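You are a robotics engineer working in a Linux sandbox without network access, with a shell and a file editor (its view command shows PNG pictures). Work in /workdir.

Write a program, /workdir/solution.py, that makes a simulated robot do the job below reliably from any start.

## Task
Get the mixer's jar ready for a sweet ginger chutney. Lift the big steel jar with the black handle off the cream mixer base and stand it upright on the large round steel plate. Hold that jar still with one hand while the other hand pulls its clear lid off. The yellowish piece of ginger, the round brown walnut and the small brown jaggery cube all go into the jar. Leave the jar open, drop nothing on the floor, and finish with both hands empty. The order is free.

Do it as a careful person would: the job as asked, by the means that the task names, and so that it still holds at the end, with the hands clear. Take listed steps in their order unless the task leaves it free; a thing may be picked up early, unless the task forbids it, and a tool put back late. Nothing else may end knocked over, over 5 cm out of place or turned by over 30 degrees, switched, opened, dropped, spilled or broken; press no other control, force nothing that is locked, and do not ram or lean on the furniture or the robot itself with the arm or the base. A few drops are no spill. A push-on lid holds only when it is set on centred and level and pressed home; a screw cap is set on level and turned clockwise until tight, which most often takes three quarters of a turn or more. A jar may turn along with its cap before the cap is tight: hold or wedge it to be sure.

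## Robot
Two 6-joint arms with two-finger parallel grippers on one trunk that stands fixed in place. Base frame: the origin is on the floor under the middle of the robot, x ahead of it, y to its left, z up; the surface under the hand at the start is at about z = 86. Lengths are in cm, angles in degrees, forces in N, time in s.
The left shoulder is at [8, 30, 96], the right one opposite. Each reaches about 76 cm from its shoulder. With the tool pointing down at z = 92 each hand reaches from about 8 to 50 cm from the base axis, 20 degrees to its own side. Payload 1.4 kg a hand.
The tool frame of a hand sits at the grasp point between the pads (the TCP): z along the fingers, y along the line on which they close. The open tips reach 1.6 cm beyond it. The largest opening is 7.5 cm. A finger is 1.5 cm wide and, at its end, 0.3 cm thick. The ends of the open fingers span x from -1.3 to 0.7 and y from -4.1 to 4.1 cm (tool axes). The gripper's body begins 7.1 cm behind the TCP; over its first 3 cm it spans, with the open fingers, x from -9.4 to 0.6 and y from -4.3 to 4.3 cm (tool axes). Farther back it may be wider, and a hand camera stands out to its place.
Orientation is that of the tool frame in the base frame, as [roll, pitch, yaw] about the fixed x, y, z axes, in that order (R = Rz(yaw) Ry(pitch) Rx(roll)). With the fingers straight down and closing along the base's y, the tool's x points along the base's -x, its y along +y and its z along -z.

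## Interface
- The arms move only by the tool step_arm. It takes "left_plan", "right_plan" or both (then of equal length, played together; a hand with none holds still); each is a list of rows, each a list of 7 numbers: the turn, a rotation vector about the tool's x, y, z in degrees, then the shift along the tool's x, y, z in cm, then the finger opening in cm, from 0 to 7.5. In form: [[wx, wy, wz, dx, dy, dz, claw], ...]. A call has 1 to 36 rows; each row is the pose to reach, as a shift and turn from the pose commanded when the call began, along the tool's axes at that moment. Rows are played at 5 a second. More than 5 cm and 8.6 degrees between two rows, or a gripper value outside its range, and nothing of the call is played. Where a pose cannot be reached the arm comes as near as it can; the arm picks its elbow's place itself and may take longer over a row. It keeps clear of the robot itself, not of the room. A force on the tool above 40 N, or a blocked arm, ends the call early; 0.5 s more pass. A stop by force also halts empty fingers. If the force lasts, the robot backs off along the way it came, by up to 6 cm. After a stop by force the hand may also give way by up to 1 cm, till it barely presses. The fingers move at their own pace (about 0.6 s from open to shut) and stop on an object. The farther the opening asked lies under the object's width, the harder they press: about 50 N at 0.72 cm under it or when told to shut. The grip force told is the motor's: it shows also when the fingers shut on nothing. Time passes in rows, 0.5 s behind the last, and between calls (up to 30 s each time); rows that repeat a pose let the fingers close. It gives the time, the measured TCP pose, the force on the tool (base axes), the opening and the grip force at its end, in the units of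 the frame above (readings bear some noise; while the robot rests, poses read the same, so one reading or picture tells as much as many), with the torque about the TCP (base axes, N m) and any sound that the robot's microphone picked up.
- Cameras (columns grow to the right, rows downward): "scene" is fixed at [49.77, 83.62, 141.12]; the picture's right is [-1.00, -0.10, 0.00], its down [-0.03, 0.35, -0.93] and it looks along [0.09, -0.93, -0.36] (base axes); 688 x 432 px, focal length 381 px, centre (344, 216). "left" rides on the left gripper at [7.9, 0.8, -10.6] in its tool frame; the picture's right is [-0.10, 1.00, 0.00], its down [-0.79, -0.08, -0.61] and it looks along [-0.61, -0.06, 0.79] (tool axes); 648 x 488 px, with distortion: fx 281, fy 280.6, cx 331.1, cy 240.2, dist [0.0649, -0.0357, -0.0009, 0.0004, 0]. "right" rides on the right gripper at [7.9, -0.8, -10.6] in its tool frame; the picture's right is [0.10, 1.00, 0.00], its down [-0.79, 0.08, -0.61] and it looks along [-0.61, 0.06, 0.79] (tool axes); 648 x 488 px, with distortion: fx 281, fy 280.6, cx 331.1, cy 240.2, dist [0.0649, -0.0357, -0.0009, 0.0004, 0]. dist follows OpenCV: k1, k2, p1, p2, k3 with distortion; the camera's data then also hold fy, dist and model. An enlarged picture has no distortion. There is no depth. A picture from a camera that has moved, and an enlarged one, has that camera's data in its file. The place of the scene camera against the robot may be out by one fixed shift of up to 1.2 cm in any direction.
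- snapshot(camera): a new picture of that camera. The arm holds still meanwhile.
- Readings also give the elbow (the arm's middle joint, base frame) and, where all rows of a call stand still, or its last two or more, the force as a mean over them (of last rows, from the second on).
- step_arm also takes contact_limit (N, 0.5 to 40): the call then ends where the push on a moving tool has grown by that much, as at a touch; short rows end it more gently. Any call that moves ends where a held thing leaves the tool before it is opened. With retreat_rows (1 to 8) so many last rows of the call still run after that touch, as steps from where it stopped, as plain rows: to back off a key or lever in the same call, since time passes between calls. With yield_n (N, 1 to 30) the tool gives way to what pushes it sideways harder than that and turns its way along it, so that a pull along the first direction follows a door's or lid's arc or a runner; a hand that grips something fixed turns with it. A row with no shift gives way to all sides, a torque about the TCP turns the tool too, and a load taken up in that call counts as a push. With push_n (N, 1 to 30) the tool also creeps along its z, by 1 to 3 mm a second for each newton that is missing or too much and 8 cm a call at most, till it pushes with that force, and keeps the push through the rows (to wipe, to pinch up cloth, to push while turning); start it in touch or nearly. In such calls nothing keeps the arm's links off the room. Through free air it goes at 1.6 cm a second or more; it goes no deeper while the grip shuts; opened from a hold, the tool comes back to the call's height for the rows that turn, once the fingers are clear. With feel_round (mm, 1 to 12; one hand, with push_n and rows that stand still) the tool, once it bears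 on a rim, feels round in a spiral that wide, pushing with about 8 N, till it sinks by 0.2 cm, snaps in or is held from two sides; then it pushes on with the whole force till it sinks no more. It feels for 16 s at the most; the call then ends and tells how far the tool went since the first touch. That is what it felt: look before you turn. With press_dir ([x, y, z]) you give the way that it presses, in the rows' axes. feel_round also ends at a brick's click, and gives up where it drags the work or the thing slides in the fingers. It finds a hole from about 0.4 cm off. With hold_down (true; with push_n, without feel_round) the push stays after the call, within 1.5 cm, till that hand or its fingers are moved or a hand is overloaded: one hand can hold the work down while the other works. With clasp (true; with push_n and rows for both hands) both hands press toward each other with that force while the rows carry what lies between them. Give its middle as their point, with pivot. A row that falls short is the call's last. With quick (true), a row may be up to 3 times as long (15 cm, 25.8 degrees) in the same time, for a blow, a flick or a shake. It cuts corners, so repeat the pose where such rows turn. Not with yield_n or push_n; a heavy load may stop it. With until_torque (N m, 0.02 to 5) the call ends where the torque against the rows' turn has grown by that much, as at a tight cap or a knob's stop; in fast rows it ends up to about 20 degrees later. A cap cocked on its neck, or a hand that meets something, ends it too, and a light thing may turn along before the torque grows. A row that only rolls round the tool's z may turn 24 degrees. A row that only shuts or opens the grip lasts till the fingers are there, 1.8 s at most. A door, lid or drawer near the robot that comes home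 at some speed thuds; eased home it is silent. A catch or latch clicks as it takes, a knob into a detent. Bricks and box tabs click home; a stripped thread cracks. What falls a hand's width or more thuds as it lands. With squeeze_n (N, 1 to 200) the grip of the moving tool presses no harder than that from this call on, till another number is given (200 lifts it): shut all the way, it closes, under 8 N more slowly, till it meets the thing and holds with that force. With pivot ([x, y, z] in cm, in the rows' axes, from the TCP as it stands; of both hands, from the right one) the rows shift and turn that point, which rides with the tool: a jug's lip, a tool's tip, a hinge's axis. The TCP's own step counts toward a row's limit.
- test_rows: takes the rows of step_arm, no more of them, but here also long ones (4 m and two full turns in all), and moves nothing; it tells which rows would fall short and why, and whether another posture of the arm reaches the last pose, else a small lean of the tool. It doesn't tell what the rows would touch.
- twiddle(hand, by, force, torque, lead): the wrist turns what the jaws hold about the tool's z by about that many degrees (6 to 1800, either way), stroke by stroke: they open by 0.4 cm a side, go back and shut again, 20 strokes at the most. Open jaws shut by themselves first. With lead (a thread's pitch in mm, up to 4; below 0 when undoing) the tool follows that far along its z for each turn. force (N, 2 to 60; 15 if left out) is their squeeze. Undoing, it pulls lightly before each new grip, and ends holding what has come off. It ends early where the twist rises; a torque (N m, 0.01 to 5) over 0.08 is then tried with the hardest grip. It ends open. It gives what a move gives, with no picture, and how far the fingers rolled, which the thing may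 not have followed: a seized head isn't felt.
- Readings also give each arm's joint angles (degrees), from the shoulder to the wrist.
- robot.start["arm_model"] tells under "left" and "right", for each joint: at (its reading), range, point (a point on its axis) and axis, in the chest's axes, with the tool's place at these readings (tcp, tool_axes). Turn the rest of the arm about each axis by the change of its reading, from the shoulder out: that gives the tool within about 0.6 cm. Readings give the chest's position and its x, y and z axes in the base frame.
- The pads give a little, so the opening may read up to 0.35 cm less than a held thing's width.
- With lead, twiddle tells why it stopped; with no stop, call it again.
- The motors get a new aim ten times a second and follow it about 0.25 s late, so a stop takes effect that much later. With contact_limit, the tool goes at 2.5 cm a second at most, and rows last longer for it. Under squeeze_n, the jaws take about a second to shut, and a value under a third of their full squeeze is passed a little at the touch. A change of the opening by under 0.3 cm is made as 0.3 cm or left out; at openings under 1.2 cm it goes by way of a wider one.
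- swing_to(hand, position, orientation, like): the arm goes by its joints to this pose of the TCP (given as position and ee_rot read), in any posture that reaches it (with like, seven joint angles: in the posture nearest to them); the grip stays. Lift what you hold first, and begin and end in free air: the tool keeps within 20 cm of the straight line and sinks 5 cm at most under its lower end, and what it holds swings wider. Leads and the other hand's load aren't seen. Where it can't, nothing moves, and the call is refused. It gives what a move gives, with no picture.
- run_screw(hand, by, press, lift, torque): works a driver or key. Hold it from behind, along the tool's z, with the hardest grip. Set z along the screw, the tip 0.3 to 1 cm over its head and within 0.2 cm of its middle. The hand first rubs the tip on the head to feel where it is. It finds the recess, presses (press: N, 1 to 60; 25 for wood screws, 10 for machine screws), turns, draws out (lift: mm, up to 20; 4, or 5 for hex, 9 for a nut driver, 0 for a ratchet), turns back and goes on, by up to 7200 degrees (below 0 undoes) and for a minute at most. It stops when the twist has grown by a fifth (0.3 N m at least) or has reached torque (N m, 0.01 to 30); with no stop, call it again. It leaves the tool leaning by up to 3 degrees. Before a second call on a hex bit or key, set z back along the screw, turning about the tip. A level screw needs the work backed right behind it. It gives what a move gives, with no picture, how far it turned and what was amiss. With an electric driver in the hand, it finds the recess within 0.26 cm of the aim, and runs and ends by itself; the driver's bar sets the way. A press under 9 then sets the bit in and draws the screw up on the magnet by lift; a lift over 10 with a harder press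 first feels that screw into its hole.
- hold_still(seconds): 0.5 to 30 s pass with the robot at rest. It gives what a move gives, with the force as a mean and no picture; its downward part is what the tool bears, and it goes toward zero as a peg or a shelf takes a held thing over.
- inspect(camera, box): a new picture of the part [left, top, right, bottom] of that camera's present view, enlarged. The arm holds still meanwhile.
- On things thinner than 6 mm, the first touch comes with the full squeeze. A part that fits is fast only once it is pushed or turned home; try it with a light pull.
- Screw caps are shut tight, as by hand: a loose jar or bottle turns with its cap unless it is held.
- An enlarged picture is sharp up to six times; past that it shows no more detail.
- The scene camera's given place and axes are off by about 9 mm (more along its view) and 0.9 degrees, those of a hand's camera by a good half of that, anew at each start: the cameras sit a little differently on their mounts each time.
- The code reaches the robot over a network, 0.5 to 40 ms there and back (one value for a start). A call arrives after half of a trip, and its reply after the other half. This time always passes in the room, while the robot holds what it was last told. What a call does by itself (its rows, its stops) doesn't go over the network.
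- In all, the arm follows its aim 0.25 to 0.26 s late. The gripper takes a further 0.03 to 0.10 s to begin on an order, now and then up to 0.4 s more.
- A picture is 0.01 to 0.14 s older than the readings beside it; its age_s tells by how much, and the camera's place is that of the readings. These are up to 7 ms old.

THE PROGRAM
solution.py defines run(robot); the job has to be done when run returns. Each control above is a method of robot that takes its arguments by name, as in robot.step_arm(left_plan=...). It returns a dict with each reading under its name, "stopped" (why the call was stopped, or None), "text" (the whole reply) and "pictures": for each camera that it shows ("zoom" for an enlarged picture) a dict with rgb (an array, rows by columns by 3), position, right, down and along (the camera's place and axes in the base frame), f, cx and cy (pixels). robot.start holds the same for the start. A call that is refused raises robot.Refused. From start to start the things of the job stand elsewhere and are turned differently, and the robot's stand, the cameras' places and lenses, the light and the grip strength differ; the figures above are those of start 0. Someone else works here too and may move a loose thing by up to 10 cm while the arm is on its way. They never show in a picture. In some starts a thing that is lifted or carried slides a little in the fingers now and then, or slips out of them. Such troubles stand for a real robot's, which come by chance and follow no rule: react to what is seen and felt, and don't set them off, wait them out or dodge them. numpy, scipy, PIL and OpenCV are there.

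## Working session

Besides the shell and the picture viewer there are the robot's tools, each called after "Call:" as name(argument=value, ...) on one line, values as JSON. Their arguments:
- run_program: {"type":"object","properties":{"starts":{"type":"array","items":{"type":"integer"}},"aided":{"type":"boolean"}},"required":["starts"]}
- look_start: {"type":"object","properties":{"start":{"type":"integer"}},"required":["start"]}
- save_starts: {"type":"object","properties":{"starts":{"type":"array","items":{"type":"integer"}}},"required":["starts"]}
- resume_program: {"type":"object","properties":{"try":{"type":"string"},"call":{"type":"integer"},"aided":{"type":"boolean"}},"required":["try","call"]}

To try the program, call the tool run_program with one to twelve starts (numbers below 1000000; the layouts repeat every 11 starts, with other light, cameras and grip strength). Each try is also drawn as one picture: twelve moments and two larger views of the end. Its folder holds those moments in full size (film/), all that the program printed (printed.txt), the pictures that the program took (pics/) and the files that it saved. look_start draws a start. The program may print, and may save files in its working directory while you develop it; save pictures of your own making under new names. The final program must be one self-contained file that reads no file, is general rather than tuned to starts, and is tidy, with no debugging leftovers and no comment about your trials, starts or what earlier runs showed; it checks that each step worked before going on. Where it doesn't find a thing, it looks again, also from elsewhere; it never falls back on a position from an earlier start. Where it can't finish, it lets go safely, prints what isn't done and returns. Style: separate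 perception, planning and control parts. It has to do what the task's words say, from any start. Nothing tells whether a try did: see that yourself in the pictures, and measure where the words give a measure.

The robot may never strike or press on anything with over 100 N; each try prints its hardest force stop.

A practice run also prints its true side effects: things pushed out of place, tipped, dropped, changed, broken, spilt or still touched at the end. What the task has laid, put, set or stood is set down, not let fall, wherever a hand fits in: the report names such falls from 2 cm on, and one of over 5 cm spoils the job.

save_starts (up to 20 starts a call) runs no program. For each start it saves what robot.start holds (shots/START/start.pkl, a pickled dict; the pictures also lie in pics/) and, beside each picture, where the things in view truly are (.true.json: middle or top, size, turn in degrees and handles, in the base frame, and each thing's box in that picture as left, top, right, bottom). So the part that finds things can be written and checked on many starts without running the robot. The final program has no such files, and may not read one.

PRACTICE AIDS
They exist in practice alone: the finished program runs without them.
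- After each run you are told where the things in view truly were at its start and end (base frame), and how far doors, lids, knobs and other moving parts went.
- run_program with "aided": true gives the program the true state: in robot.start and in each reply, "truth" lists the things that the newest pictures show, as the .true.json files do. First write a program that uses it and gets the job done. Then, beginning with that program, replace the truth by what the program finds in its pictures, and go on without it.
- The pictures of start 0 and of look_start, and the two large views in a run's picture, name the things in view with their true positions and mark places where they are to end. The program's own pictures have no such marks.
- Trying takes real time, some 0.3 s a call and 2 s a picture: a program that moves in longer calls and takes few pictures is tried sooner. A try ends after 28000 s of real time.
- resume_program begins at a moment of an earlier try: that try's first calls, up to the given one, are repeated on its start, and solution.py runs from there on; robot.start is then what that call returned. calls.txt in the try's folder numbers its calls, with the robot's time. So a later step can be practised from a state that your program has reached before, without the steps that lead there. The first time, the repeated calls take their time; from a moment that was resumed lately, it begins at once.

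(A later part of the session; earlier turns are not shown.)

```bash
cd /workdir && cat src/f_counter.py src/g_space.py
```

```text
# ======================================================================================
# Perception: the counter and what lies on it
# ======================================================================================

INGREDIENT_Z = COUNTER_Z + 1.3
# Typical value and spread of: the three tints, the area in cm2 and length over width.
INGREDIENT_LOOKS = {
    "ginger": ([0.07, 0.20, 0.8, 7.5, 2.0], [0.025, 0.035, 0.14, 2.0, 0.6]),
    "walnut": ([0.12, 0.18, 0.65, 8.0, 1.15], [0.025, 0.035, 0.11, 1.2, 0.13]),
    "jaggery cube": ([0.24, 0.27, 0.45, 6.2, 1.2], [0.035, 0.045, 0.12, 1.2, 0.15]),
}


@dataclass
class Counter:
    """The counter's front edge."""
    inward: np.ndarray
    edge: float

    def depth(self, points):
        return points @ self.inward - self.edge

    def strip(self, near, far, step):
        """Points of the counter between two depths that lie about within an arm's reach."""
        points = lattice((110, 110, 0), step) @ turn(2, bearing(self.inward)).T
        points += (self.edge + near) * self.inward + COUNTER_Z * UP
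        depth = self.depth(points)
        return points[(depth > near - 0.01) & (depth < far + 0.01) & (arm_distance(points) < 82)]

    def colour(self, view):
        """The counter's colour in this view, or None if it shows too little of it."""
        points = self.strip(2, 35, 2)
        colours = view.rgb[view.index(view.project(points[view.shows(points)]))].astype(np.float32)
        if len(colours) < 30:
            return None
        return np.median(colours[colours[:, 1] <= 1.6 * np.percentile(colours[:, 1], 25)], axis=0)


def tints(view, reference):
    """Per pixel, against a reference colour: log(R/G), log(G/B) and log(R)."""
    smooth = cv2.GaussianBlur(view.rgb.astype(np.float32), (0, 0), 0.9)
    red, green, blue = cv2.split(np.log((smooth + 3) / (reference + 3)))
    return red - green, green - blue, red


def find_counter(views, things):
    """The straight line in front of the things where grey stone gives way to coloured fronts."""
    points = at_height(lattice((70, 70, 0), 1) + np.mean(things, axis=0), COUNTER_Z - 3)
    warmth = np.ma.masked_all((len(views), len(points)))
    for row, view in zip(warmth, views):
        seen = view.shows(points)
        colours = np.log(view.rgb[view.index(view.project(points[seen]))] + 10.0)
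        row[seen] = colours[:, 0] - colours[:, 2]
    warmth = np.ma.median(warmth, axis=0)
    points, warmth = points[~np.ma.getmaskarray(warmth)], warmth.compressed()
    options = []
    for inward in toward(np.arange(-120, 120, 0.5)):
        last = min(thing @ inward for thing in things) - 6
        bins = np.arange(last - 50, last + 4, 0.5)
        total, count = (np.convolve(np.histogram(points @ inward, bins, weights=weights)[0],
                                    np.ones(6), "valid") for weights in (warmth, None))
        mean = total / np.maximum(count, 1)
        contrast = (mean[:-6] - mean[6:]) * np.sqrt(np.minimum(count[:-6], count[6:]))
        options.append((contrast.max(), Counter(inward, bins[contrast.argmax() + 6])))
    return max(options, key=lambda option: option[0])[1]


def find_clutter(views, counter):
    """Points over the counter behind which no view shows bare stone, or that no view shows."""
    floor = counter.strip(4, 50, 1)
    points = floor + np.arange(1, 12)[:, None, None] * UP
    seen, busy = np.zeros((2,) + points.shape[:2])
    for view in views:
        reference = counter.colour(view)
        if reference is None:
            continue
        redness, yellowness, light = tints(view, reference)
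        marked = (view.edges(1.2).max(-1) > 110) | (abs(light - 0.1) > 0.4) | (np.hypot(redness, yellowness) > 0.2)
        pixels = view.index(view.project(points))
        seen += view.clear[pixels]
        busy += view.clear[pixels] * cv2.dilate(marked.astype(np.uint8), np.ones((4, 4)))[pixels]
    standing = np.logical_and.accumulate((seen >= 3) & (busy >= 0.85 * seen))
    return points[standing & standing[1]], floor[seen[0] - busy[0] < 1]


@dataclass
class Piece:
    """A blob on the counter that may be an ingredient."""
    centre: np.ndarray
    yaw: float  # of its long axis
    looks: np.ndarray
    trust: float  # near and steep views count most

    def misfit(self, name):
        typical, spread = INGREDIENT_LOOKS[name]
        return float((((self.looks - typical) / spread) ** 2).sum())


def find_pieces(view, counter):
    """Small ochre or brown blobs that this view shows whole."""
    reference = counter.colour(view)
    if reference is None:
        return []
    redness, yellowness, light = tints(view, reference)
    mask = (redness + yellowness > 0.16) & (yellowness > 0.08) & (redness > 0) & (light > 0.1)
    mask = cv2.morphologyEx(mask.astype(np.uint8), cv2.MORPH_OPEN, np.ones((3, 3)))
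    _, labels, boxes, _ = cv2.connectedComponentsWithStats(mask)
    pieces = []
    for label in np.flatnonzero(boxes[1:, 4] > 40) + 1:
        rows, columns = np.nonzero(labels == label)
        pixels = np.column_stack([columns, rows])
        rays = view.rays(pixels)
        shares = (rays @ view.axes[:, 2]) ** 3 / view.focal.prod()
        sight = unit(shares @ rays)
        if view.clear[rows, columns].mean() < 0.97 or sight[2] > -0.2:
            continue
        distance = (INGREDIENT_Z - view.position[2]) / sight[2]
        centre = view.position + distance * sight
        area = shares.sum() * distance ** 2
        if not (3 < area < 22 and 0 < counter.depth(centre) and arm_distance(centre) < 82):
            continue
        _, width, length = np.sqrt(abs(np.linalg.eigvalsh(np.cov(rays.T, aweights=shares))))
        aside = unit(np.cross(sight, UP))
        ahead = np.cross(UP, aside)
        footprint = np.cov(view.on_plane(pixels, INGREDIENT_Z).T)
        footprint -= np.outer(ahead, ahead) * (0.5 * level_length(sight) / sight[2]) ** 2
        looks = [np.median(redness[rows, columns]), np.median(yellowness[rows, columns]),
                 np.median(light[rows, columns]), area, length / width]
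        pieces.append(Piece(centre, bearing(np.linalg.eigh(footprint)[1][:, 2]), np.array(looks),
                            (30 * sight[2] / distance) ** 2))
    return pieces


def merge_pieces(pieces):
    """One piece for each spot where blobs of at least two views agree."""
    merged = []
    pieces = sorted(pieces, key=lambda piece: -piece.trust)
    while pieces:
        close = [level_length(piece.centre - pieces[0].centre) < 2.2 for piece in pieces]
        group = list(itertools.compress(pieces, close))
        pieces = [piece for piece, taken in zip(pieces, close) if not taken]
        if len(group) > 1:
            trust = np.array([piece.trust for piece in group])
            centre, axis, looks = (np.average(column, axis=0, weights=trust) for column in zip(
                *((piece.centre, toward(2 * piece.yaw), piece.looks) for piece in group)))
            merged.append(Piece(centre, bearing(axis) / 2, looks, trust.sum()))
    return merged


def name_pieces(pieces, names, limit=22):
    """The likeliest piece for each name; a name that fits none is left out."""
    options = [[None] + [piece for piece in pieces if piece.misfit(name) < limit] for name in names]

    def cost(choice):
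        taken = [id(piece) for piece in choice if piece]
        return np.inf if len(set(taken)) < len(taken) else sum(
            piece.misfit(name) if piece else limit for name, piece in zip(names, choice))

    best = min(itertools.product(*options), key=cost)
    return {name: piece for name, piece in zip(names, best) if piece}


# ======================================================================================
# Planning: free space
#
# Every obstacle is an upright ring: x, y, inner radius, outer radius, bottom, top.
# ======================================================================================

CAMERA_SEAT = np.array([7.9, 0.0, -10.6])
CAMERA_TILT = 37.6  # the camera looks this much above the fingers' direction
CAMERA_HALF_ANGLE = 38


class Setback(Exception):
    """A step can't be planned or didn't work out."""


def ring(foot, inner, outer, low, high):
    return [foot[0], foot[1], inner, outer, foot[2] + low, foot[2] + high]


def lid_rings(foot, knob=True):
    rings = [ring(foot, 0, LID_RADIUS, 0, 1.2)]
    return rings + [ring(foot, 0, 4, 0, 2.1), ring(foot, 0, KNOB_RADIUS, 0, LID_HEIGHT)] * knob


def handle_rings(jar):
    out = toward(jar.yaw)
    rings = [ring(jar.foot + HANDLE_REACH * out, 0, HANDLE_RADIUS, HANDLE_LOW, HANDLE_HIGH + 0.5)]
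    return rings + [ring(jar.foot + reach * out, 0, HANDLE_RADIUS, height - 0.8, height + 0.8)
                    for reach in (7.4, 8.6, 9.8) for height in (HANDLE_LOW, HANDLE_HIGH)]


def piece_balls(name, piece):
    """Balls (x, y, z, radius) that enclose an ingredient."""
    spread, radius = ((-1.9, 0, 1.9), 1.5) if name == "ginger" else ((0,), 1.8)
    return np.array([[*(piece.centre + shift * toward(piece.yaw)), radius] for shift in spread])


def disc_balls(foot, radius, height):
    """Small balls around the rim of a level disc."""
    rim = foot + (radius - 0.5) * toward(np.arange(0, 360, 20.0)) + (height + 0.5) * UP
    return np.column_stack([rim, np.full(len(rim), 0.5)])


class Load:
    """A thing in a hand, in the frame of the tool that took it up."""

    def __init__(self, name, foot, balls, pose):
        tcp, tool = pose
        self.name, self.foot, self.pitch = name, (foot - tcp) @ tool, pitch_of(tool)
        self.balls = np.column_stack([(balls[:, :3] - tcp) @ tool, balls[:, 3]])
        self.radius = (level_length(balls[:, :3] - foot) + balls[:, 3]).max()


def jar_load(jar, pose):
    circles = (JAR_FOOT_RADIUS, 0), (6.1, 4), (6.4, 9), (LID_RADIUS, JAR_HEIGHT)
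    return Load("jar", jar.foot, np.vstack([disc_balls(jar.foot, *circle) for circle in circles]), pose)


def gripper_balls(gap):
    """Balls that stand for the fingers, the gripper's body, its camera and the wrist."""
    balls = []
    for z in np.arange(1.6, -7.5, -1):
        back = np.interp(z, [-5, -3.7, -2.1, -0.2, 1.6], [-9.4, -6, -3.4, -1.5, -0.5])
        thickness = np.interp(z, [-5, -0.5, 1.6], [2.8, 0.7, 0.3])
        balls += [(x, side * (gap / 2 + y), z, 0) for x in (0.6, (0.6 + back) / 2, back)
                  for y in (0, thickness) for side in (1, -1)]
    balls += [(x, y, z, 2.4) for x in (-1.6, -4.4, -7.2) for y in (-2.1, 2.1) for z in (-9.4, -12)]
    balls += [(*CAMERA_SEAT + [0.6, 0, -0.8], 2.2), (5.5, 0, -11.5, 1.2), (2.5, 0, -11.5, 1.2)]
    return np.array(balls + [(*-WRIST_TO_TCP, 4.0)])


def arm_balls(hand, q, on_tool):
    """Centres (..., n, 3) and radii of the balls on the tool and of those along the arm."""
    origins, _, tcp, tool = chain(hand, q)
    shares = np.linspace(0, 1, 5)[:, None]
    links = [origins[..., j, None, :] * (1 - shares) + origins[..., j + 1, None, :] * shares
             for j in (1, 2, 3)]
    centres = tcp[..., None, :] + on_tool[:, :3] @ np.swapaxes(tool, -1, -2)
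    return np.concatenate([centres] + links, -2), np.r_[on_tool[:, 3], np.repeat([4.5, 4.5, 3.8], 5)]


@dataclass
class Scene:
    """What is known about the counter and the things on it."""
    counter: Counter
    mixer: np.ndarray
    plate: np.ndarray
    jar: Jar
    lid: np.ndarray = None  # its foot, once it lies on the counter
    pieces: dict = field(default_factory=dict)
    clutter: np.ndarray = field(default_factory=lambda: np.zeros((0, 3)))
    doubtful: np.ndarray = field(default_factory=lambda: np.zeros((0, 3)))

    def jar_on_plate(self):
        return not self.jar.seated and level_length(self.jar.foot - self.plate) < 5.5

    def unexplained(self, points):
        """Those of the points that belong to none of the known things."""
        known = [(self.mixer, 17), (self.plate, 15)] + [(piece.centre, 6) for piece in self.pieces.values()]
        known += [(self.lid, 10)] * (self.lid is not None)
        return points[np.all([level_length(points - place) > radius for place, radius in known], axis=0)]

    def rings(self, skip):
        """Obstacles for the known things, without the parts named in skip."""
        foot = self.jar.foot
        parts = {
            "mixer": [ring(self.mixer, 0, 12.3, 0, 9), ring(self.mixer, 0, 10.5, 0, 12),
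                      ring(self.mixer, 0, 8.5, 0, 15), ring(self.mixer, 0, 5.8, 0, 16.4)],
            "plate": [ring(self.plate, 11.4, 12.5, 0, PLATE_HEIGHT)],
            "jar": [ring(foot, 0, 5.5, 0, 4), ring(foot, 5.9, 6.3, 4, 10),
                    ring(foot, 6.2, JAR_RADIUS, 10, JAR_HEIGHT)],
            "handle": handle_rings(self.jar) if self.jar.yaw is not None else [ring(foot, 0, 12, 4, 15)]}
        if self.jar.lidded or self.lid is not None:
            parts["lid"] = lid_rings(foot + JAR_HEIGHT * UP if self.jar.lidded else self.lid,
                                     "knob" not in skip)
        for name, piece in self.pieces.items():
            parts[name] = [ring(ball, 0, ball[3], -1.3, 1.3) for ball in piece_balls(name, piece)]
        return np.array([row for name, rows in parts.items() if name not in skip for row in rows])


class Space:
    """The room that one arm has, with what it carries, while the other arm stands still."""

    def __init__(self, scene, hand, gap, other=None, skip=(), load=None):
        self.hand, self.counter, self.load = hand, scene.counter, load
        carried = load.balls if load else np.zeros((0, 4))
        if load:
            skip = [*skip, load.name] + ["handle", "lid"] * (load.name == "jar")
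        self.on_tool = np.vstack([carried, gripper_balls(gap)])
        self.rings = scene.rings(skip)
        self.clutter = cKDTree(scene.clutter) if len(scene.clutter) and "clutter" not in skip else None
        self.other = None
        if other is not None:
            self.other = arm_balls(OTHER[hand], other, gripper_balls(WIDE_OPEN))
        # Fingers and what they carry may come down to the counter; the rest has to stay off it.
        self.may_touch = np.r_[np.ones(len(carried)), gripper_balls(gap)[:, 3] == 0, np.zeros(15)]

    def clearance(self, q):
        """Distance to the nearest obstacle for each row of joint angles; far below 0 for NaN."""
        q = np.asarray(q)
        result = np.full(q.shape[:-1], -99.0)
        valid = np.isfinite(q).all(-1)
        if valid.any():
            batches = np.array_split(q[valid], valid.sum() // 300 + 1)
            result[valid] = np.concatenate([self._clearance(batch) for batch in batches])
        return result

    def _clearance(self, q):
        centres, radii = arm_balls(self.hand, q, self.on_tool)
        z = centres[..., 2]
        room = z - COUNTER_Z + 2.5 * self.may_touch
        for x, y, inner, outer, low, high in self.rings:
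            radius = level_length(centres - [x, y, 0])
            across, along = np.maximum(inner - radius, radius - outer), np.maximum(low - z, z - high)
            room = np.minimum(room, np.hypot(across.clip(0), along.clip(0)) + np.maximum(across, along).clip(None, 0))
        if self.clutter:
            room = np.minimum(room, self.clutter.query(centres, distance_upper_bound=9)[0])
        if self.other:
            for radius in np.unique(self.other[1]):
                balls = cKDTree(self.other[0][self.other[1] == radius])
                room = np.minimum(room, balls.query(centres, distance_upper_bound=16)[0] - radius - 1)
        return (room - radii).min(-1)

    def passable(self, path, margins, least_depth=0.0):
        """Whether a path keeps its margins and, with a load, stays over the counter."""
        if (self.clearance(path) < margins).any():
            return False
        return not self.load or self.counter.depth(forward(self.hand, path)[0]).min() > least_depth

    def route(self, start, goal, margin=2.5):
        """A short path in joint space that keeps off the obstacles as far as its ends allow."""
        ends = np.array([start, goal])
        end_room = self.clearance(ends) - 0.3
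        tcp, tool = forward(self.hand, ends)
        least_depth = min(2, self.counter.depth(tcp).min() - 1)
        shifts = [rise * UP - back * unit(at_height(tcp - ARM_BASE[self.hand], 0))
                  for rise, back in ((4, 0), (10, 2), (18, 6), (2, 8), (8, 16))]
        chance = np.random.default_rng(0)
        scatter = chance.uniform(0, 1, (120, 1)) * (goal - start) + start
        scatter += chance.normal([0, -15, 5, 0, 0, 0], [12, 15, 18, 18, 15, 8], (120, 6))
        nodes = np.vstack([ends] + [inverse(self.hand, tcp + shift, tool, 2) for shift in shifts]
                          + [np.clip(scatter, JOINT_LOW + 6, JOINT_HIGH - 6)])
        nodes = nodes[np.r_[True, True, self.clearance(nodes[2:]) > margin]]
        weights = np.array([1, 1, 0.8, 0.45, 0.3, 0.2])  # cm of travel per degree, roughly
        lengths = np.linalg.norm((nodes[:, None] - nodes) * weights, axis=-1) + 3
        checked = {}
        while len(checked) < 400:
            _, previous = dijkstra(lengths, indices=0, return_predecessors=True)
            order = [1]
            while order[0] > 0:
                order.insert(0, previous[order[0]])
            if order[0] < 0:
                break
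            legs = list(zip(order, order[1:]))
            for a, b in legs:
                if (a, b) not in checked:
                    leg = checked[a, b] = np.linspace(nodes[a], nodes[b], int(lengths[a, b] / 1.2))
                    away = np.linalg.norm((leg[:, None] - ends) * weights, axis=-1)
                    if not self.passable(leg, np.minimum(margin, (end_room + 0.06 * away).min(1)), least_depth):
                        lengths[a, b] = lengths[b, a] = np.inf
                        break
            else:
                return np.vstack([checked[leg] for leg in legs])
        raise Setback(f"the {self.hand} arm has no free way")


def straight(hand, start, end, count=12):
    """Joint path (NaN where out of reach) on which the tool goes straight between two poses."""
    shares = np.linspace(0, 1, count)[:, None]
    twist = Rotation.from_matrix(end[1] @ start[1].T).as_rotvec()
    return inverse(hand, start[0] + shares * (end[0] - start[0]),
                   Rotation.from_rotvec(shares * twist).as_matrix() @ start[1])
```

```bash
cd /workdir && cat src/h_plan.py src/i_control.py
```

```text
# ======================================================================================
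# Planning: where to look, grip and let go
# ======================================================================================

HANDLE_OPENING, KNOB_OPENING = 5.0, 7.0
HANDLE_GRIP_HEIGHT = 8.1
CARRYING_ANGLE, HOLDING_ANGLE = 70, 50  # least angle between the fingers and the handle's plane
KNOB_ROOT = 2.3  # height on the lid at which the fingertips meet its dome
HOVER = 4.5  # how far over its seat or the plate the jar is carried
MOST_OFF_CENTRE = 3.4  # how far from the plate's middle the jar may be stood, for reach


@dataclass
class Move:
    """A working pose of one hand, with the joint path on which it is approached."""
    hand: str
    approach: np.ndarray
    cost: float

    @property
    def joints(self):
        return self.approach[-1]

    @property
    def pose(self):
        return forward(self.hand, self.joints)


def combinations(*values):
    return [column.ravel().astype(float) for column in np.meshgrid(*values, indexing="ij")]


def cheapest(options):
    return min(filter(None, options), key=lambda option: option.cost, default=None)


def required(plan, purpose):
    if plan is None:
        raise Setback(f"found no way to {purpose}")
    return plan


def strain(q):
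    """Cost of postures near the joints' ends; infinite where out of reach."""
    slack = np.minimum(q - JOINT_LOW, JOINT_HIGH - q)
    return np.nan_to_num((((16 - slack).clip(0) / 8) ** 2).sum(-1), nan=np.inf)


def tip_depth(pitch):
    """How far the fingertips reach below the TCP."""
    return 1.6 * np.sin(np.radians(pitch)) + 0.6 * np.cos(np.radians(pitch))


def best_move(space, tcp, tool, cost, standoffs, least_room, good_room=2.0):
    """The cheapest of the poses that can be approached in a straight line from a standoff."""
    q = inverse(space.hand, tcp, tool, 5)
    cost = cost + strain(q)
    tcp, best = np.broadcast_to(tcp, q.shape[:-1] + (3,)), None
    order = np.argsort(cost)[:np.isfinite(cost).sum()]
    for batch in np.array_split(order, len(order) // 25 + 1):
        if best and cost[batch[0]] >= best.cost:
            break
        batch = batch[space.clearance(q[batch]) >= least_room]
        for rank, standoff in enumerate(standoffs if len(batch) else ()):
            line = np.linspace(1, 0, 9)[:, None] * np.broadcast_to(standoff, tcp.shape)[batch, None]
            paths = inverse(space.hand, tcp[batch, None] + line, tool[batch, None], 3)
            room = space.clearance(paths).min(1)
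            total = np.where(room < least_room, np.inf, cost[batch] + 0.3 * rank + 2 * (good_room - room).clip(0) ** 2)
            if total.min() < (best.cost if best else np.inf):
                best = Move(space.hand, paths[total.argmin()], total.min())
    return best


def plan_look(space, target, framing, aside):
    """A pose from which the camera sees the target past the fingers and past the other things."""
    distance, elevation, size = framing
    radial = bearing(target - ARM_BASE[space.hand])
    swing, rise, reach = combinations(np.arange(-45, 46, 15), elevation + np.array([-24, -16, -8, 0, 10, 20]),
                                      distance * np.array([0.8, 1, 1.25, 1.55, 1.9]))
    eyes = target - reach[:, None] * tool_axes(radial + swing, rise)[..., 2]
    off_axis = CAMERA_HALF_ANGLE - np.degrees(size / reach)
    tool = tool_axes(radial + swing, rise - off_axis + CAMERA_TILT)
    sight = eyes[:, None] + np.linspace(0, 1, 20)[:, None] * (target - eyes)[:, None]
    blocked = np.zeros(len(eyes), bool)
    for x, y, _, outer, _, high in space.rings:
        if high > COUNTER_Z + 3.5 and level_length(target - [x, y, 0]) > outer + 0.5 and outer > 2:
            blocked |= ((level_length(sight - [x, y, 0]) < outer + 1) & (sight[..., 2] < high + 1)).any(1)
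    cost = (((swing - aside) / 20) ** 2 + ((rise - elevation) / 12) ** 2 + (np.log(reach / distance) / 0.2) ** 2
            + 30 * blocked)
    return best_move(space, eyes - tool @ CAMERA_SEAT, tool, cost, [np.zeros(3)], 3.0)


def plan_handle_grip(scene, hand, least_angle, other=None):
    """A grip on the handle's bar. The nearer its angle is to 90, the less the jar can tip in it."""
    jar = scene.jar
    side, angle, pitch = combinations((1, -1), np.arange(least_angle, 101, 10), (12, 18, 24))
    tool = tool_axes(jar.yaw + 180 + side * angle, pitch)
    bar = jar.foot + HANDLE_REACH * toward(jar.yaw) + HANDLE_GRIP_HEIGHT * UP
    return best_move(Space(scene, hand, HANDLE_OPENING, other), bar + 0.8 * tool[..., 2], tool,
                     ((angle - 88) / 18) ** 2 + ((pitch - 19) / 8) ** 2, [-8 * tool[..., 2]], 0.3, 1.0)


def plan_carrying_grips(scene):
    return list(filter(None, (plan_handle_grip(scene, hand, CARRYING_ANGLE) for hand in HANDS)))


def knob_poses(jar, heading, pitch):
    return jar.foot + (JAR_HEIGHT + KNOB_ROOT + tip_depth(pitch))[..., None] * UP, tool_axes(heading, pitch)


def knob_standoffs(heading):
    return [3 * UP - 6 * toward(heading), 1.5 * UP - 7 * toward(heading)]


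def plan_knob_grip(scene, hand, other=None):
    """A grip on the lid's knob, steep enough if it can be for setting the lid down level."""
    swing, pitch = combinations(np.arange(-60, 61, 15), np.arange(0, 61, 5))
    heading = bearing(scene.jar.foot - ARM_BASE[hand]) + swing
    return best_move(Space(scene, hand, KNOB_OPENING, other, ["knob"]), *knob_poses(scene.jar, heading, pitch),
                     (swing / 50) ** 2 + ((pitch - 38) / 18) ** 2, knob_standoffs(heading), 0.6, 1.0)


@dataclass
class Opening:
    hold: Move
    pull: Move

    @property
    def cost(self):
        return self.hold.cost + self.pull.cost


def plan_opening(scene):
    """One hand on the handle and the other on the knob, for the jar as it stands."""
    options = []
    for holder in HANDS:
        hold = plan_handle_grip(scene, holder, HOLDING_ANGLE)
        pull = hold and plan_knob_grip(scene, OTHER[holder], hold.joints)
        options.append(pull and Opening(hold, pull))
    return cheapest(options)


def with_jar(scene, **changes):
    return replace(scene, jar=replace(scene.jar, **changes))


def carry_path(scene, grip, foot, swing):
    """Joint path that lifts the jar, turns it by swing and brings it over foot; None if blocked."""
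    start, (tcp, tool) = scene.jar.foot, grip.pose
    high = (start[2] if scene.jar.seated else foot[2]) + HOVER
    feet = np.vstack([np.linspace(start, at_height(start, high), 5), at_height(np.linspace(start, foot, 25), high),
                      np.linspace(at_height(foot, high), foot + HOVER * UP, 12)])
    turns = turn(2, np.r_[np.zeros(5), np.linspace(0, swing, 25), np.full(12, swing)])
    path = inverse(grip.hand, feet + turns @ (tcp - start), turns @ tool, 3)
    space = Space(scene, grip.hand, 2, load=jar_load(scene.jar, grip.pose))
    return path if np.isfinite(path).all() and space.passable(path[4:], 0.6, -10) else None


@dataclass
class Transfer:
    hand: str
    rise: np.ndarray  # joint path straight up
    carry: np.ndarray  # joint path on to HOVER above the goal
    goal: Jar


def plan_transfer(scene, grips):
    """Which of the grips takes the jar to where on the plate, so that it can be opened there."""
    inward = bearing(sum(ARM_BASE.values()) / 2 - scene.plate)
    swings, best, least_cost = np.arange(-165, 181, 15.0), None, np.inf
    for share, angle in ((0, 0), (0.5, -22), (0.5, 22), (1, -22), (1, 22), (1, 100), (1, -100)):
        if least_cost < 4 + 2.4 * share ** 2:
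            break
        foot = at_height(scene.plate, PLATE_FLOOR_Z) + share * MOST_OFF_CENTRE * toward(inward + angle)
        goals = [replace(scene.jar, foot=foot, yaw=scene.jar.yaw + swing, seated=False) for swing in swings]
        openings = [plan_opening(replace(scene, jar=goal)) for goal in goals]
        direct = np.array([opening.cost if opening else 60 for opening in openings])
        after_turning = (direct + 12 + abs(wrap(swings - swings[:, None])) / 45).min(1)
        cost = np.minimum(direct, after_turning) + 2.4 * share ** 2 + (swings / 90) ** 2
        for grip in grips:
            tcp, tool = grip.pose
            ends = inverse(grip.hand, foot + turn(2, swings) @ (tcp - scene.jar.foot), turn(2, swings) @ tool, 5)
            total = cost + grip.cost + strain(ends)
            for i in np.argsort(total):
                path = carry_path(scene, grip, foot, swings[i]) if total[i] < least_cost else None
                if path is not None:
                    best, least_cost = Transfer(grip.hand, path[:5], path[5:], goals[i]), total[i]
    return best


def wanted_swing(scene, planner):
    """The turn of the jar about its axis after which the planner does best; None if none helps."""
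    swings = np.arange(-180, 180, 15.0)
    plans = [planner(with_jar(scene, yaw=scene.jar.yaw + swing)) for swing in swings]
    cost = np.array([plan.cost if plan else 30 for plan in plans])
    cost = cost + 0.15 * (np.roll(cost, 1) + np.roll(cost, -1)) + abs(swings) / 60
    return swings[cost.argmin()] if any(plans) else None


@dataclass
class Stroke:
    """A pose at which the hand takes hold, and the joint path along which it then works."""
    grip: Move
    path: np.ndarray
    amount: float
    cost: float


def plan_twist(scene, hand, swing, other):
    """A stroke that turns the standing jar by its knob, by as much of swing as the wrist allows."""
    gripping = Space(scene, hand, KNOB_OPENING, other, ["knob"])
    turning = Space(scene, hand, KNOB_OPENING, other, ["knob", "handle"])
    middle, pitch = combinations(np.arange(-60, 61, 10), np.arange(-5, 76, 10))
    for amount in swing / np.array([1, 2, 3, 4, 6]):
        heading = bearing(scene.jar.foot - ARM_BASE[hand]) + middle[:, None] + amount * np.linspace(-0.5, 0.5, 9)
        tcp, tool = knob_poses(scene.jar, heading, pitch[:, None])
        paths = inverse(hand, tcp, tool, 5)
        cost = np.where(turning.clearance(paths[:, ::4]).min(1) > 0.5, strain(paths).max(1), np.inf)
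        grip = best_move(gripping, tcp[:, 0], tool[:, 0], cost + (middle / 60) ** 2 + ((pitch - 30) / 50) ** 2,
                         knob_standoffs(heading[:, 0]), 0.5, 1.0)
        if grip:
            knob, axes = grip.pose
            path = inverse(hand, knob, turn(2, np.linspace(0, amount, 40)) @ axes)
            return Stroke(grip, path, amount, grip.cost + 3 * swing / amount)
    return None


def plan_rest(scene, hand, load, other):
    """Where to put a held thing down: on bare counter, clear of the ways to the ingredients."""
    spots = scene.counter.strip(load.radius + 2, 26, 2)
    in_the_way = np.vstack([scene.clutter, scene.doubtful, disc_balls(scene.plate, 13, 0)[:, :3],
                            disc_balls(scene.mixer, 13, 0)[:, :3], [scene.plate, scene.mixer]])
    room = cKDTree(in_the_way[:, :2]).query(spots[:, :2])[0] - max(load.radius, 6)
    for piece in scene.pieces.values():
        base = min(ARM_BASE.values(), key=lambda base: level_length(piece.centre - base))
        length = max(8, level_length(piece.centre - base) - 45)
        lane = piece.centre + np.linspace(0, length, 12)[:, None] * toward(bearing(base - piece.centre))
        room = np.minimum(room, level_length(spots[:, None] - lane).min(1) - load.radius - 5)
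    index, pitch = combinations(np.flatnonzero(room > 1), np.unique(np.maximum(load.pitch, (0, 36, 42))))
    spots, room = spots[index.astype(int)], room[index.astype(int)]
    heading = bearing(spots - ARM_BASE[hand])
    cost = (((pitch - load.pitch) / 15) ** 2 + ((5 - room).clip(0) / 2) ** 2 + level_length(spots - scene.jar.foot) / 25
            + ((12 - scene.counter.depth(spots)).clip(0) / 3) ** 2)
    return best_move(Space(scene, hand, KNOB_OPENING, other, load=load),
                     spots - tool_axes(heading, load.pitch) @ load.foot, tool_axes(heading, pitch), cost,
                     [7 * UP, 7 * UP - 3 * toward(heading)], 0.2, 1.2)


def plan_pick(scene, hand, name, other):
    """A grip across an ingredient, with the fingertips just over what it lies on."""
    piece = scene.pieces[name]
    swing, pitch, short = combinations(np.arange(-110, 111, 10), (38, 42, 46, 52, 60, 70, 80), (0, 0.6, 1.2))
    heading = bearing(piece.centre - ARM_BASE[hand]) + swing
    cost = (swing / 70) ** 2 + ((pitch - 56) / 20) ** 2 + 3 * short ** 2
    if name == "ginger":
        askew = abs(wrap(heading - piece.yaw, 180))
        cost += np.where(askew > 32, np.inf, (askew / 14) ** 2)
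    floor = PLATE_FLOOR_Z if level_length(piece.centre - scene.plate) < PLATE_RADIUS else COUNTER_Z
    tcp = at_height(piece.centre, floor + 0.1) + tip_depth(pitch)[:, None] * UP - short[:, None] * toward(heading)
    return best_move(Space(scene, hand, WIDE_OPEN, other, [name]), tcp, tool_axes(heading, pitch), cost,
                     [8 * UP - 2 * toward(heading), 7 * UP - 4 * toward(heading), 6 * UP - 6 * toward(heading)], 0.1, 1.5)


def plan_rake(scene, hand, name, other):
    """A stroke of the shut fingers, laid flat on an ingredient, that draws it nearer."""
    piece = scene.pieces[name]
    space = Space(scene, hand, 0, other, [name])
    radial = bearing(piece.centre - ARM_BASE[hand])
    options = []
    for angle, length in itertools.product((0, 25, -25, 50, -50), (10, 6)):
        shift = -length * toward(radial + angle)
        track = piece.centre + np.linspace(0.3, 1, 6)[:, None] * shift
        room = (level_length(track[:, None, :2] - space.rings[:, :2]) - space.rings[:, 3]).min()
        if room < 2.5 or scene.counter.depth(track[-1]) < 6:
            continue
        swing, pitch, roll = combinations((-15, -4, 4, 15), (24, 28, 34), (90, -90))
        grip = best_move(space, at_height(piece.centre, COUNTER_Z + 2.2) + 1.2 * toward(radial + swing),
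                         tool_axes(radial + swing, pitch, roll), (swing / 15) ** 2 + ((pitch - 32) / 8) ** 2,
                         [5 * UP - back * toward(radial) for back in (1, 2.5)], 0.5)
        if grip:
            tcp, tool = grip.pose
            path = straight(hand, (tcp, tool), (tcp + shift, tool))
            if space.passable(path, 0.5):
                options.append(Stroke(grip, path, length, grip.cost + (angle / 30) ** 2 - length / 3 + max(0, 6 - room)))
    return cheapest(options)


def plan_release(scene, hand, load, opening, other):
    """The deepest pose in the open jar's mouth at which the fingers can let a thing go."""
    foot, carried = scene.jar.foot, load.balls
    swing, pitch, ahead, height = combinations((-30, 0, 30), np.arange(5, 71, 5), np.arange(-3, 3.1), np.arange(9, 18.1))
    heading = bearing(foot - ARM_BASE[hand]) + swing
    tcp, tool = foot + ahead[:, None] * toward(heading) + height[:, None] * UP, tool_axes(heading, pitch)
    thing = tcp[:, None] + carried[:, :3] @ np.swapaxes(tool, 1, 2)
    outmost = (level_length(thing - foot) + carried[:, 3]).max(1)
    lift = (foot[2] + JAR_HEIGHT + 2 - (thing[..., 2] - carried[:, 3]).min(1)).clip(0.5)[:, None]
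    cost = np.where(outmost > 5.5, np.inf, height + (swing / 40) ** 2 + (outmost - 4).clip(0) ** 2)
    return best_move(Space(scene, hand, opening, other, load=load), tcp, tool, cost,
                     [lift * UP, lift * (UP - 0.5 * toward(heading))], 0.8, 1.6)


# ======================================================================================
# Control
# ======================================================================================

FRICTION = np.array([0.25, 0.4, 0.3, 0.37, 0.35, 0.3])  # degrees by which a joint trails its command
BRISK, STEADY, GENTLE = 3.5, 2.2, 1.1  # cm per row
HARD_SQUEEZE = 200


def eased(hand, path, pace):
    """Joint angles, one set for each row, that run through a path with a soft start and end."""
    tcp, tool = forward(hand, path)
    turns = np.degrees(Rotation.from_matrix(np.swapaxes(tool[:-1], 1, 2) @ tool[1:]).magnitude())
    efforts = np.max([np.linalg.norm(np.diff(tcp, axis=0), axis=1), turns / 1.8,
                      abs(np.diff(path, axis=0)).max(1) / 3], axis=0)
    travel = np.r_[0, np.cumsum(efforts + 1e-6)]
    rows = np.arange(1, np.ceil(travel[-1] / pace) + 4)
    speeds = np.r_[np.minimum(4, np.minimum(rows, rows[::-1])), 0]
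    stations = travel[-1] * np.cumsum(speeds) / speeds.sum()
    return np.column_stack([np.interp(stations, travel, angles) for angles in path.T])


class Arm:
    """Steers one soft arm by true joint angles, allowing for its offsets, load and friction."""

    def __init__(self, robot, hand, calibration, readings):
        self.robot, self.hand, self.calibration = robot, hand, calibration
        self.readings = readings  # shared by both arms
        self.claw = self.opening = WIDE_OPEN
        self.lift, self.lift_point = 0.0, np.zeros(3)  # upward force, and where in the tool frame
        self.way_out = None  # from a grip back into free air, in the tool frame
        self.load = None
        self._start_afresh()

    def _start_afresh(self):
        self._command, self._commanded_pose = self.read_joints, self._read_pose
        self._trim, self._direction = np.zeros(6), np.zeros(6)
        self.aim = self.joints

    @property
    def _read_pose(self):
        return (self.readings[f"{self.hand}_position"] + READING_OFFSET,
                Rotation.from_euler("xyz", self.readings[f"{self.hand}_ee_rot"], degrees=True).as_matrix())

    @property
    def read_joints(self):
        return inverse(self.hand, *self._read_pose, None)

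    @property
    def joints(self):
        q = self.read_joints
        return q + self.calibration.joint_error(self.hand, q, -self._torque(q, self.lift) / 100)

    @property
    def pose(self):
        return forward(self.hand, self.joints)

    @property
    def gap(self):
        return self.readings[f"{self.hand}_finger_gap"]

    def _torque(self, q, lift):
        tcp, tool = forward(self.hand, q)
        return lever_arms(self.hand, q, tcp + tool @ self.lift_point)[..., 2] * lift

    def follow(self, path, pace=BRISK, lift=None, **options):
        """Go along a joint path, while the upward force changes evenly to lift."""
        lifts = np.linspace(self.lift, self.lift if lift is None else lift, len(path) + 1)[1:]
        torque, directions = self._torque(path, lifts[:, None]), []
        for change in np.diff(np.vstack([self.aim, path]), axis=0):
            self._direction = np.clip(self._direction + change / 0.1, -1, 1)
            directions.append(self._direction)
        commands = (path - self.calibration.joint_error(self.hand, path, -torque / 100)
                    + torque / STIFFNESS + FRICTION * directions).clip(JOINT_LOW, JOINT_HIGH)
        commands = eased(self.hand, np.vstack([self._command, commands]), pace)
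        self.aim, self.lift = path[-1], lifts[-1]
        for first in range(0, len(commands), 36):
            self._play(commands[first:first + 36], options)

    def _play(self, commands, options):
        tcp, tool = forward(self.hand, commands)
        tcp, tool = tcp + self._trim[:3], Rotation.from_rotvec(self._trim[3:], degrees=True).as_matrix() @ tool
        origin, axes = self._commanded_pose
        rows = np.column_stack([Rotation.from_matrix(axes.T @ tool).as_rotvec(degrees=True),
                                (tcp - origin) @ axes, np.full(len(tcp), self.claw)])
        try:
            self.readings.update(self.robot.step_arm(**{f"{self.hand}_plan": rows.tolist()}, **options))
        except self.robot.Refused as refusal:
            self.aim = self.joints
            raise Setback(f"a move of the {self.hand} arm was refused: {refusal}") from refusal
        self._command, self._commanded_pose = commands[-1], (tcp[-1], tool[-1])
        if self.readings["stopped"]:
            self._start_afresh()
            raise Setback(f"the {self.hand} arm was stopped: {self.readings['stopped']}")

    def stay(self, **options):
        self.follow(np.tile(self.aim, (4, 1)), STEADY, **options)

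    def settle(self, tolerance=0.25):
        """Trim the command until the tool stands where it is aimed."""
        for _ in range(3):
            (tcp, tool), (aimed_tcp, aimed_tool) = self.pose, forward(self.hand, self.aim)
            if np.linalg.norm(aimed_tcp - tcp) < tolerance:
                break
            twist = Rotation.from_matrix(aimed_tool @ tool.T).as_rotvec(degrees=True)
            self._trim += np.r_[aimed_tcp - tcp, twist].clip(-2, 2)
            self._direction = np.clip(self._direction + (self.aim - self.joints) / 0.2, -1, 1)
            self.stay()

    def relax(self):
        """Aim where the tool stands, so that it no longer strains against what it holds."""
        self.aim, self._direction = self.joints, np.zeros(6)

    def slide(self, shift, pace=GENTLE):
        """Shift the tool in a straight line, as far as the arm reaches."""
        tcp, tool = forward(self.hand, self.aim)
        line = tcp + np.linspace(0, 1, 12)[:, None] * shift
        self.follow(inverse(self.hand, line, tool, None).clip(JOINT_LOW, JOINT_HIGH), pace)

    def open(self, opening):
        if opening != self.claw:
            self.claw = self.opening = opening
            self.stay()

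    def close_in(self, move):
        """Follow a move's approach from its standoff, and note the way back."""
        tcp, tool = move.pose
        self.way_out = (forward(self.hand, move.approach[0])[0] - tcp) @ tool
        self.follow(move.approach, GENTLE)

    def grip(self, what, widths, squeeze=HARD_SQUEEZE):
        self.claw = 0.0
        self.stay(squeeze_n=squeeze)
        self.check_grip(what, widths)

    def check_grip(self, what, widths):
        if not widths[0] < self.gap < widths[1]:
            raise Setback(f"the {self.hand} hand doesn't hold the {what}")

    def let_go(self):
        """Leave the held thing to what it rests on, open the fingers and back away."""
        if self.lift:
            self.stay(lift=0.0)
        self.relax()
        self.load = None
        self.open(self.opening)
        way_out, self.way_out = self.way_out, None
        if way_out is not None:
            self.slide(self.pose[1] @ way_out)

    def snapshot(self):
        picture = self.robot.snapshot(camera=self.hand)["pictures"][self.hand]
        return View(picture, self.hand, self.read_joints, self.gap)
```

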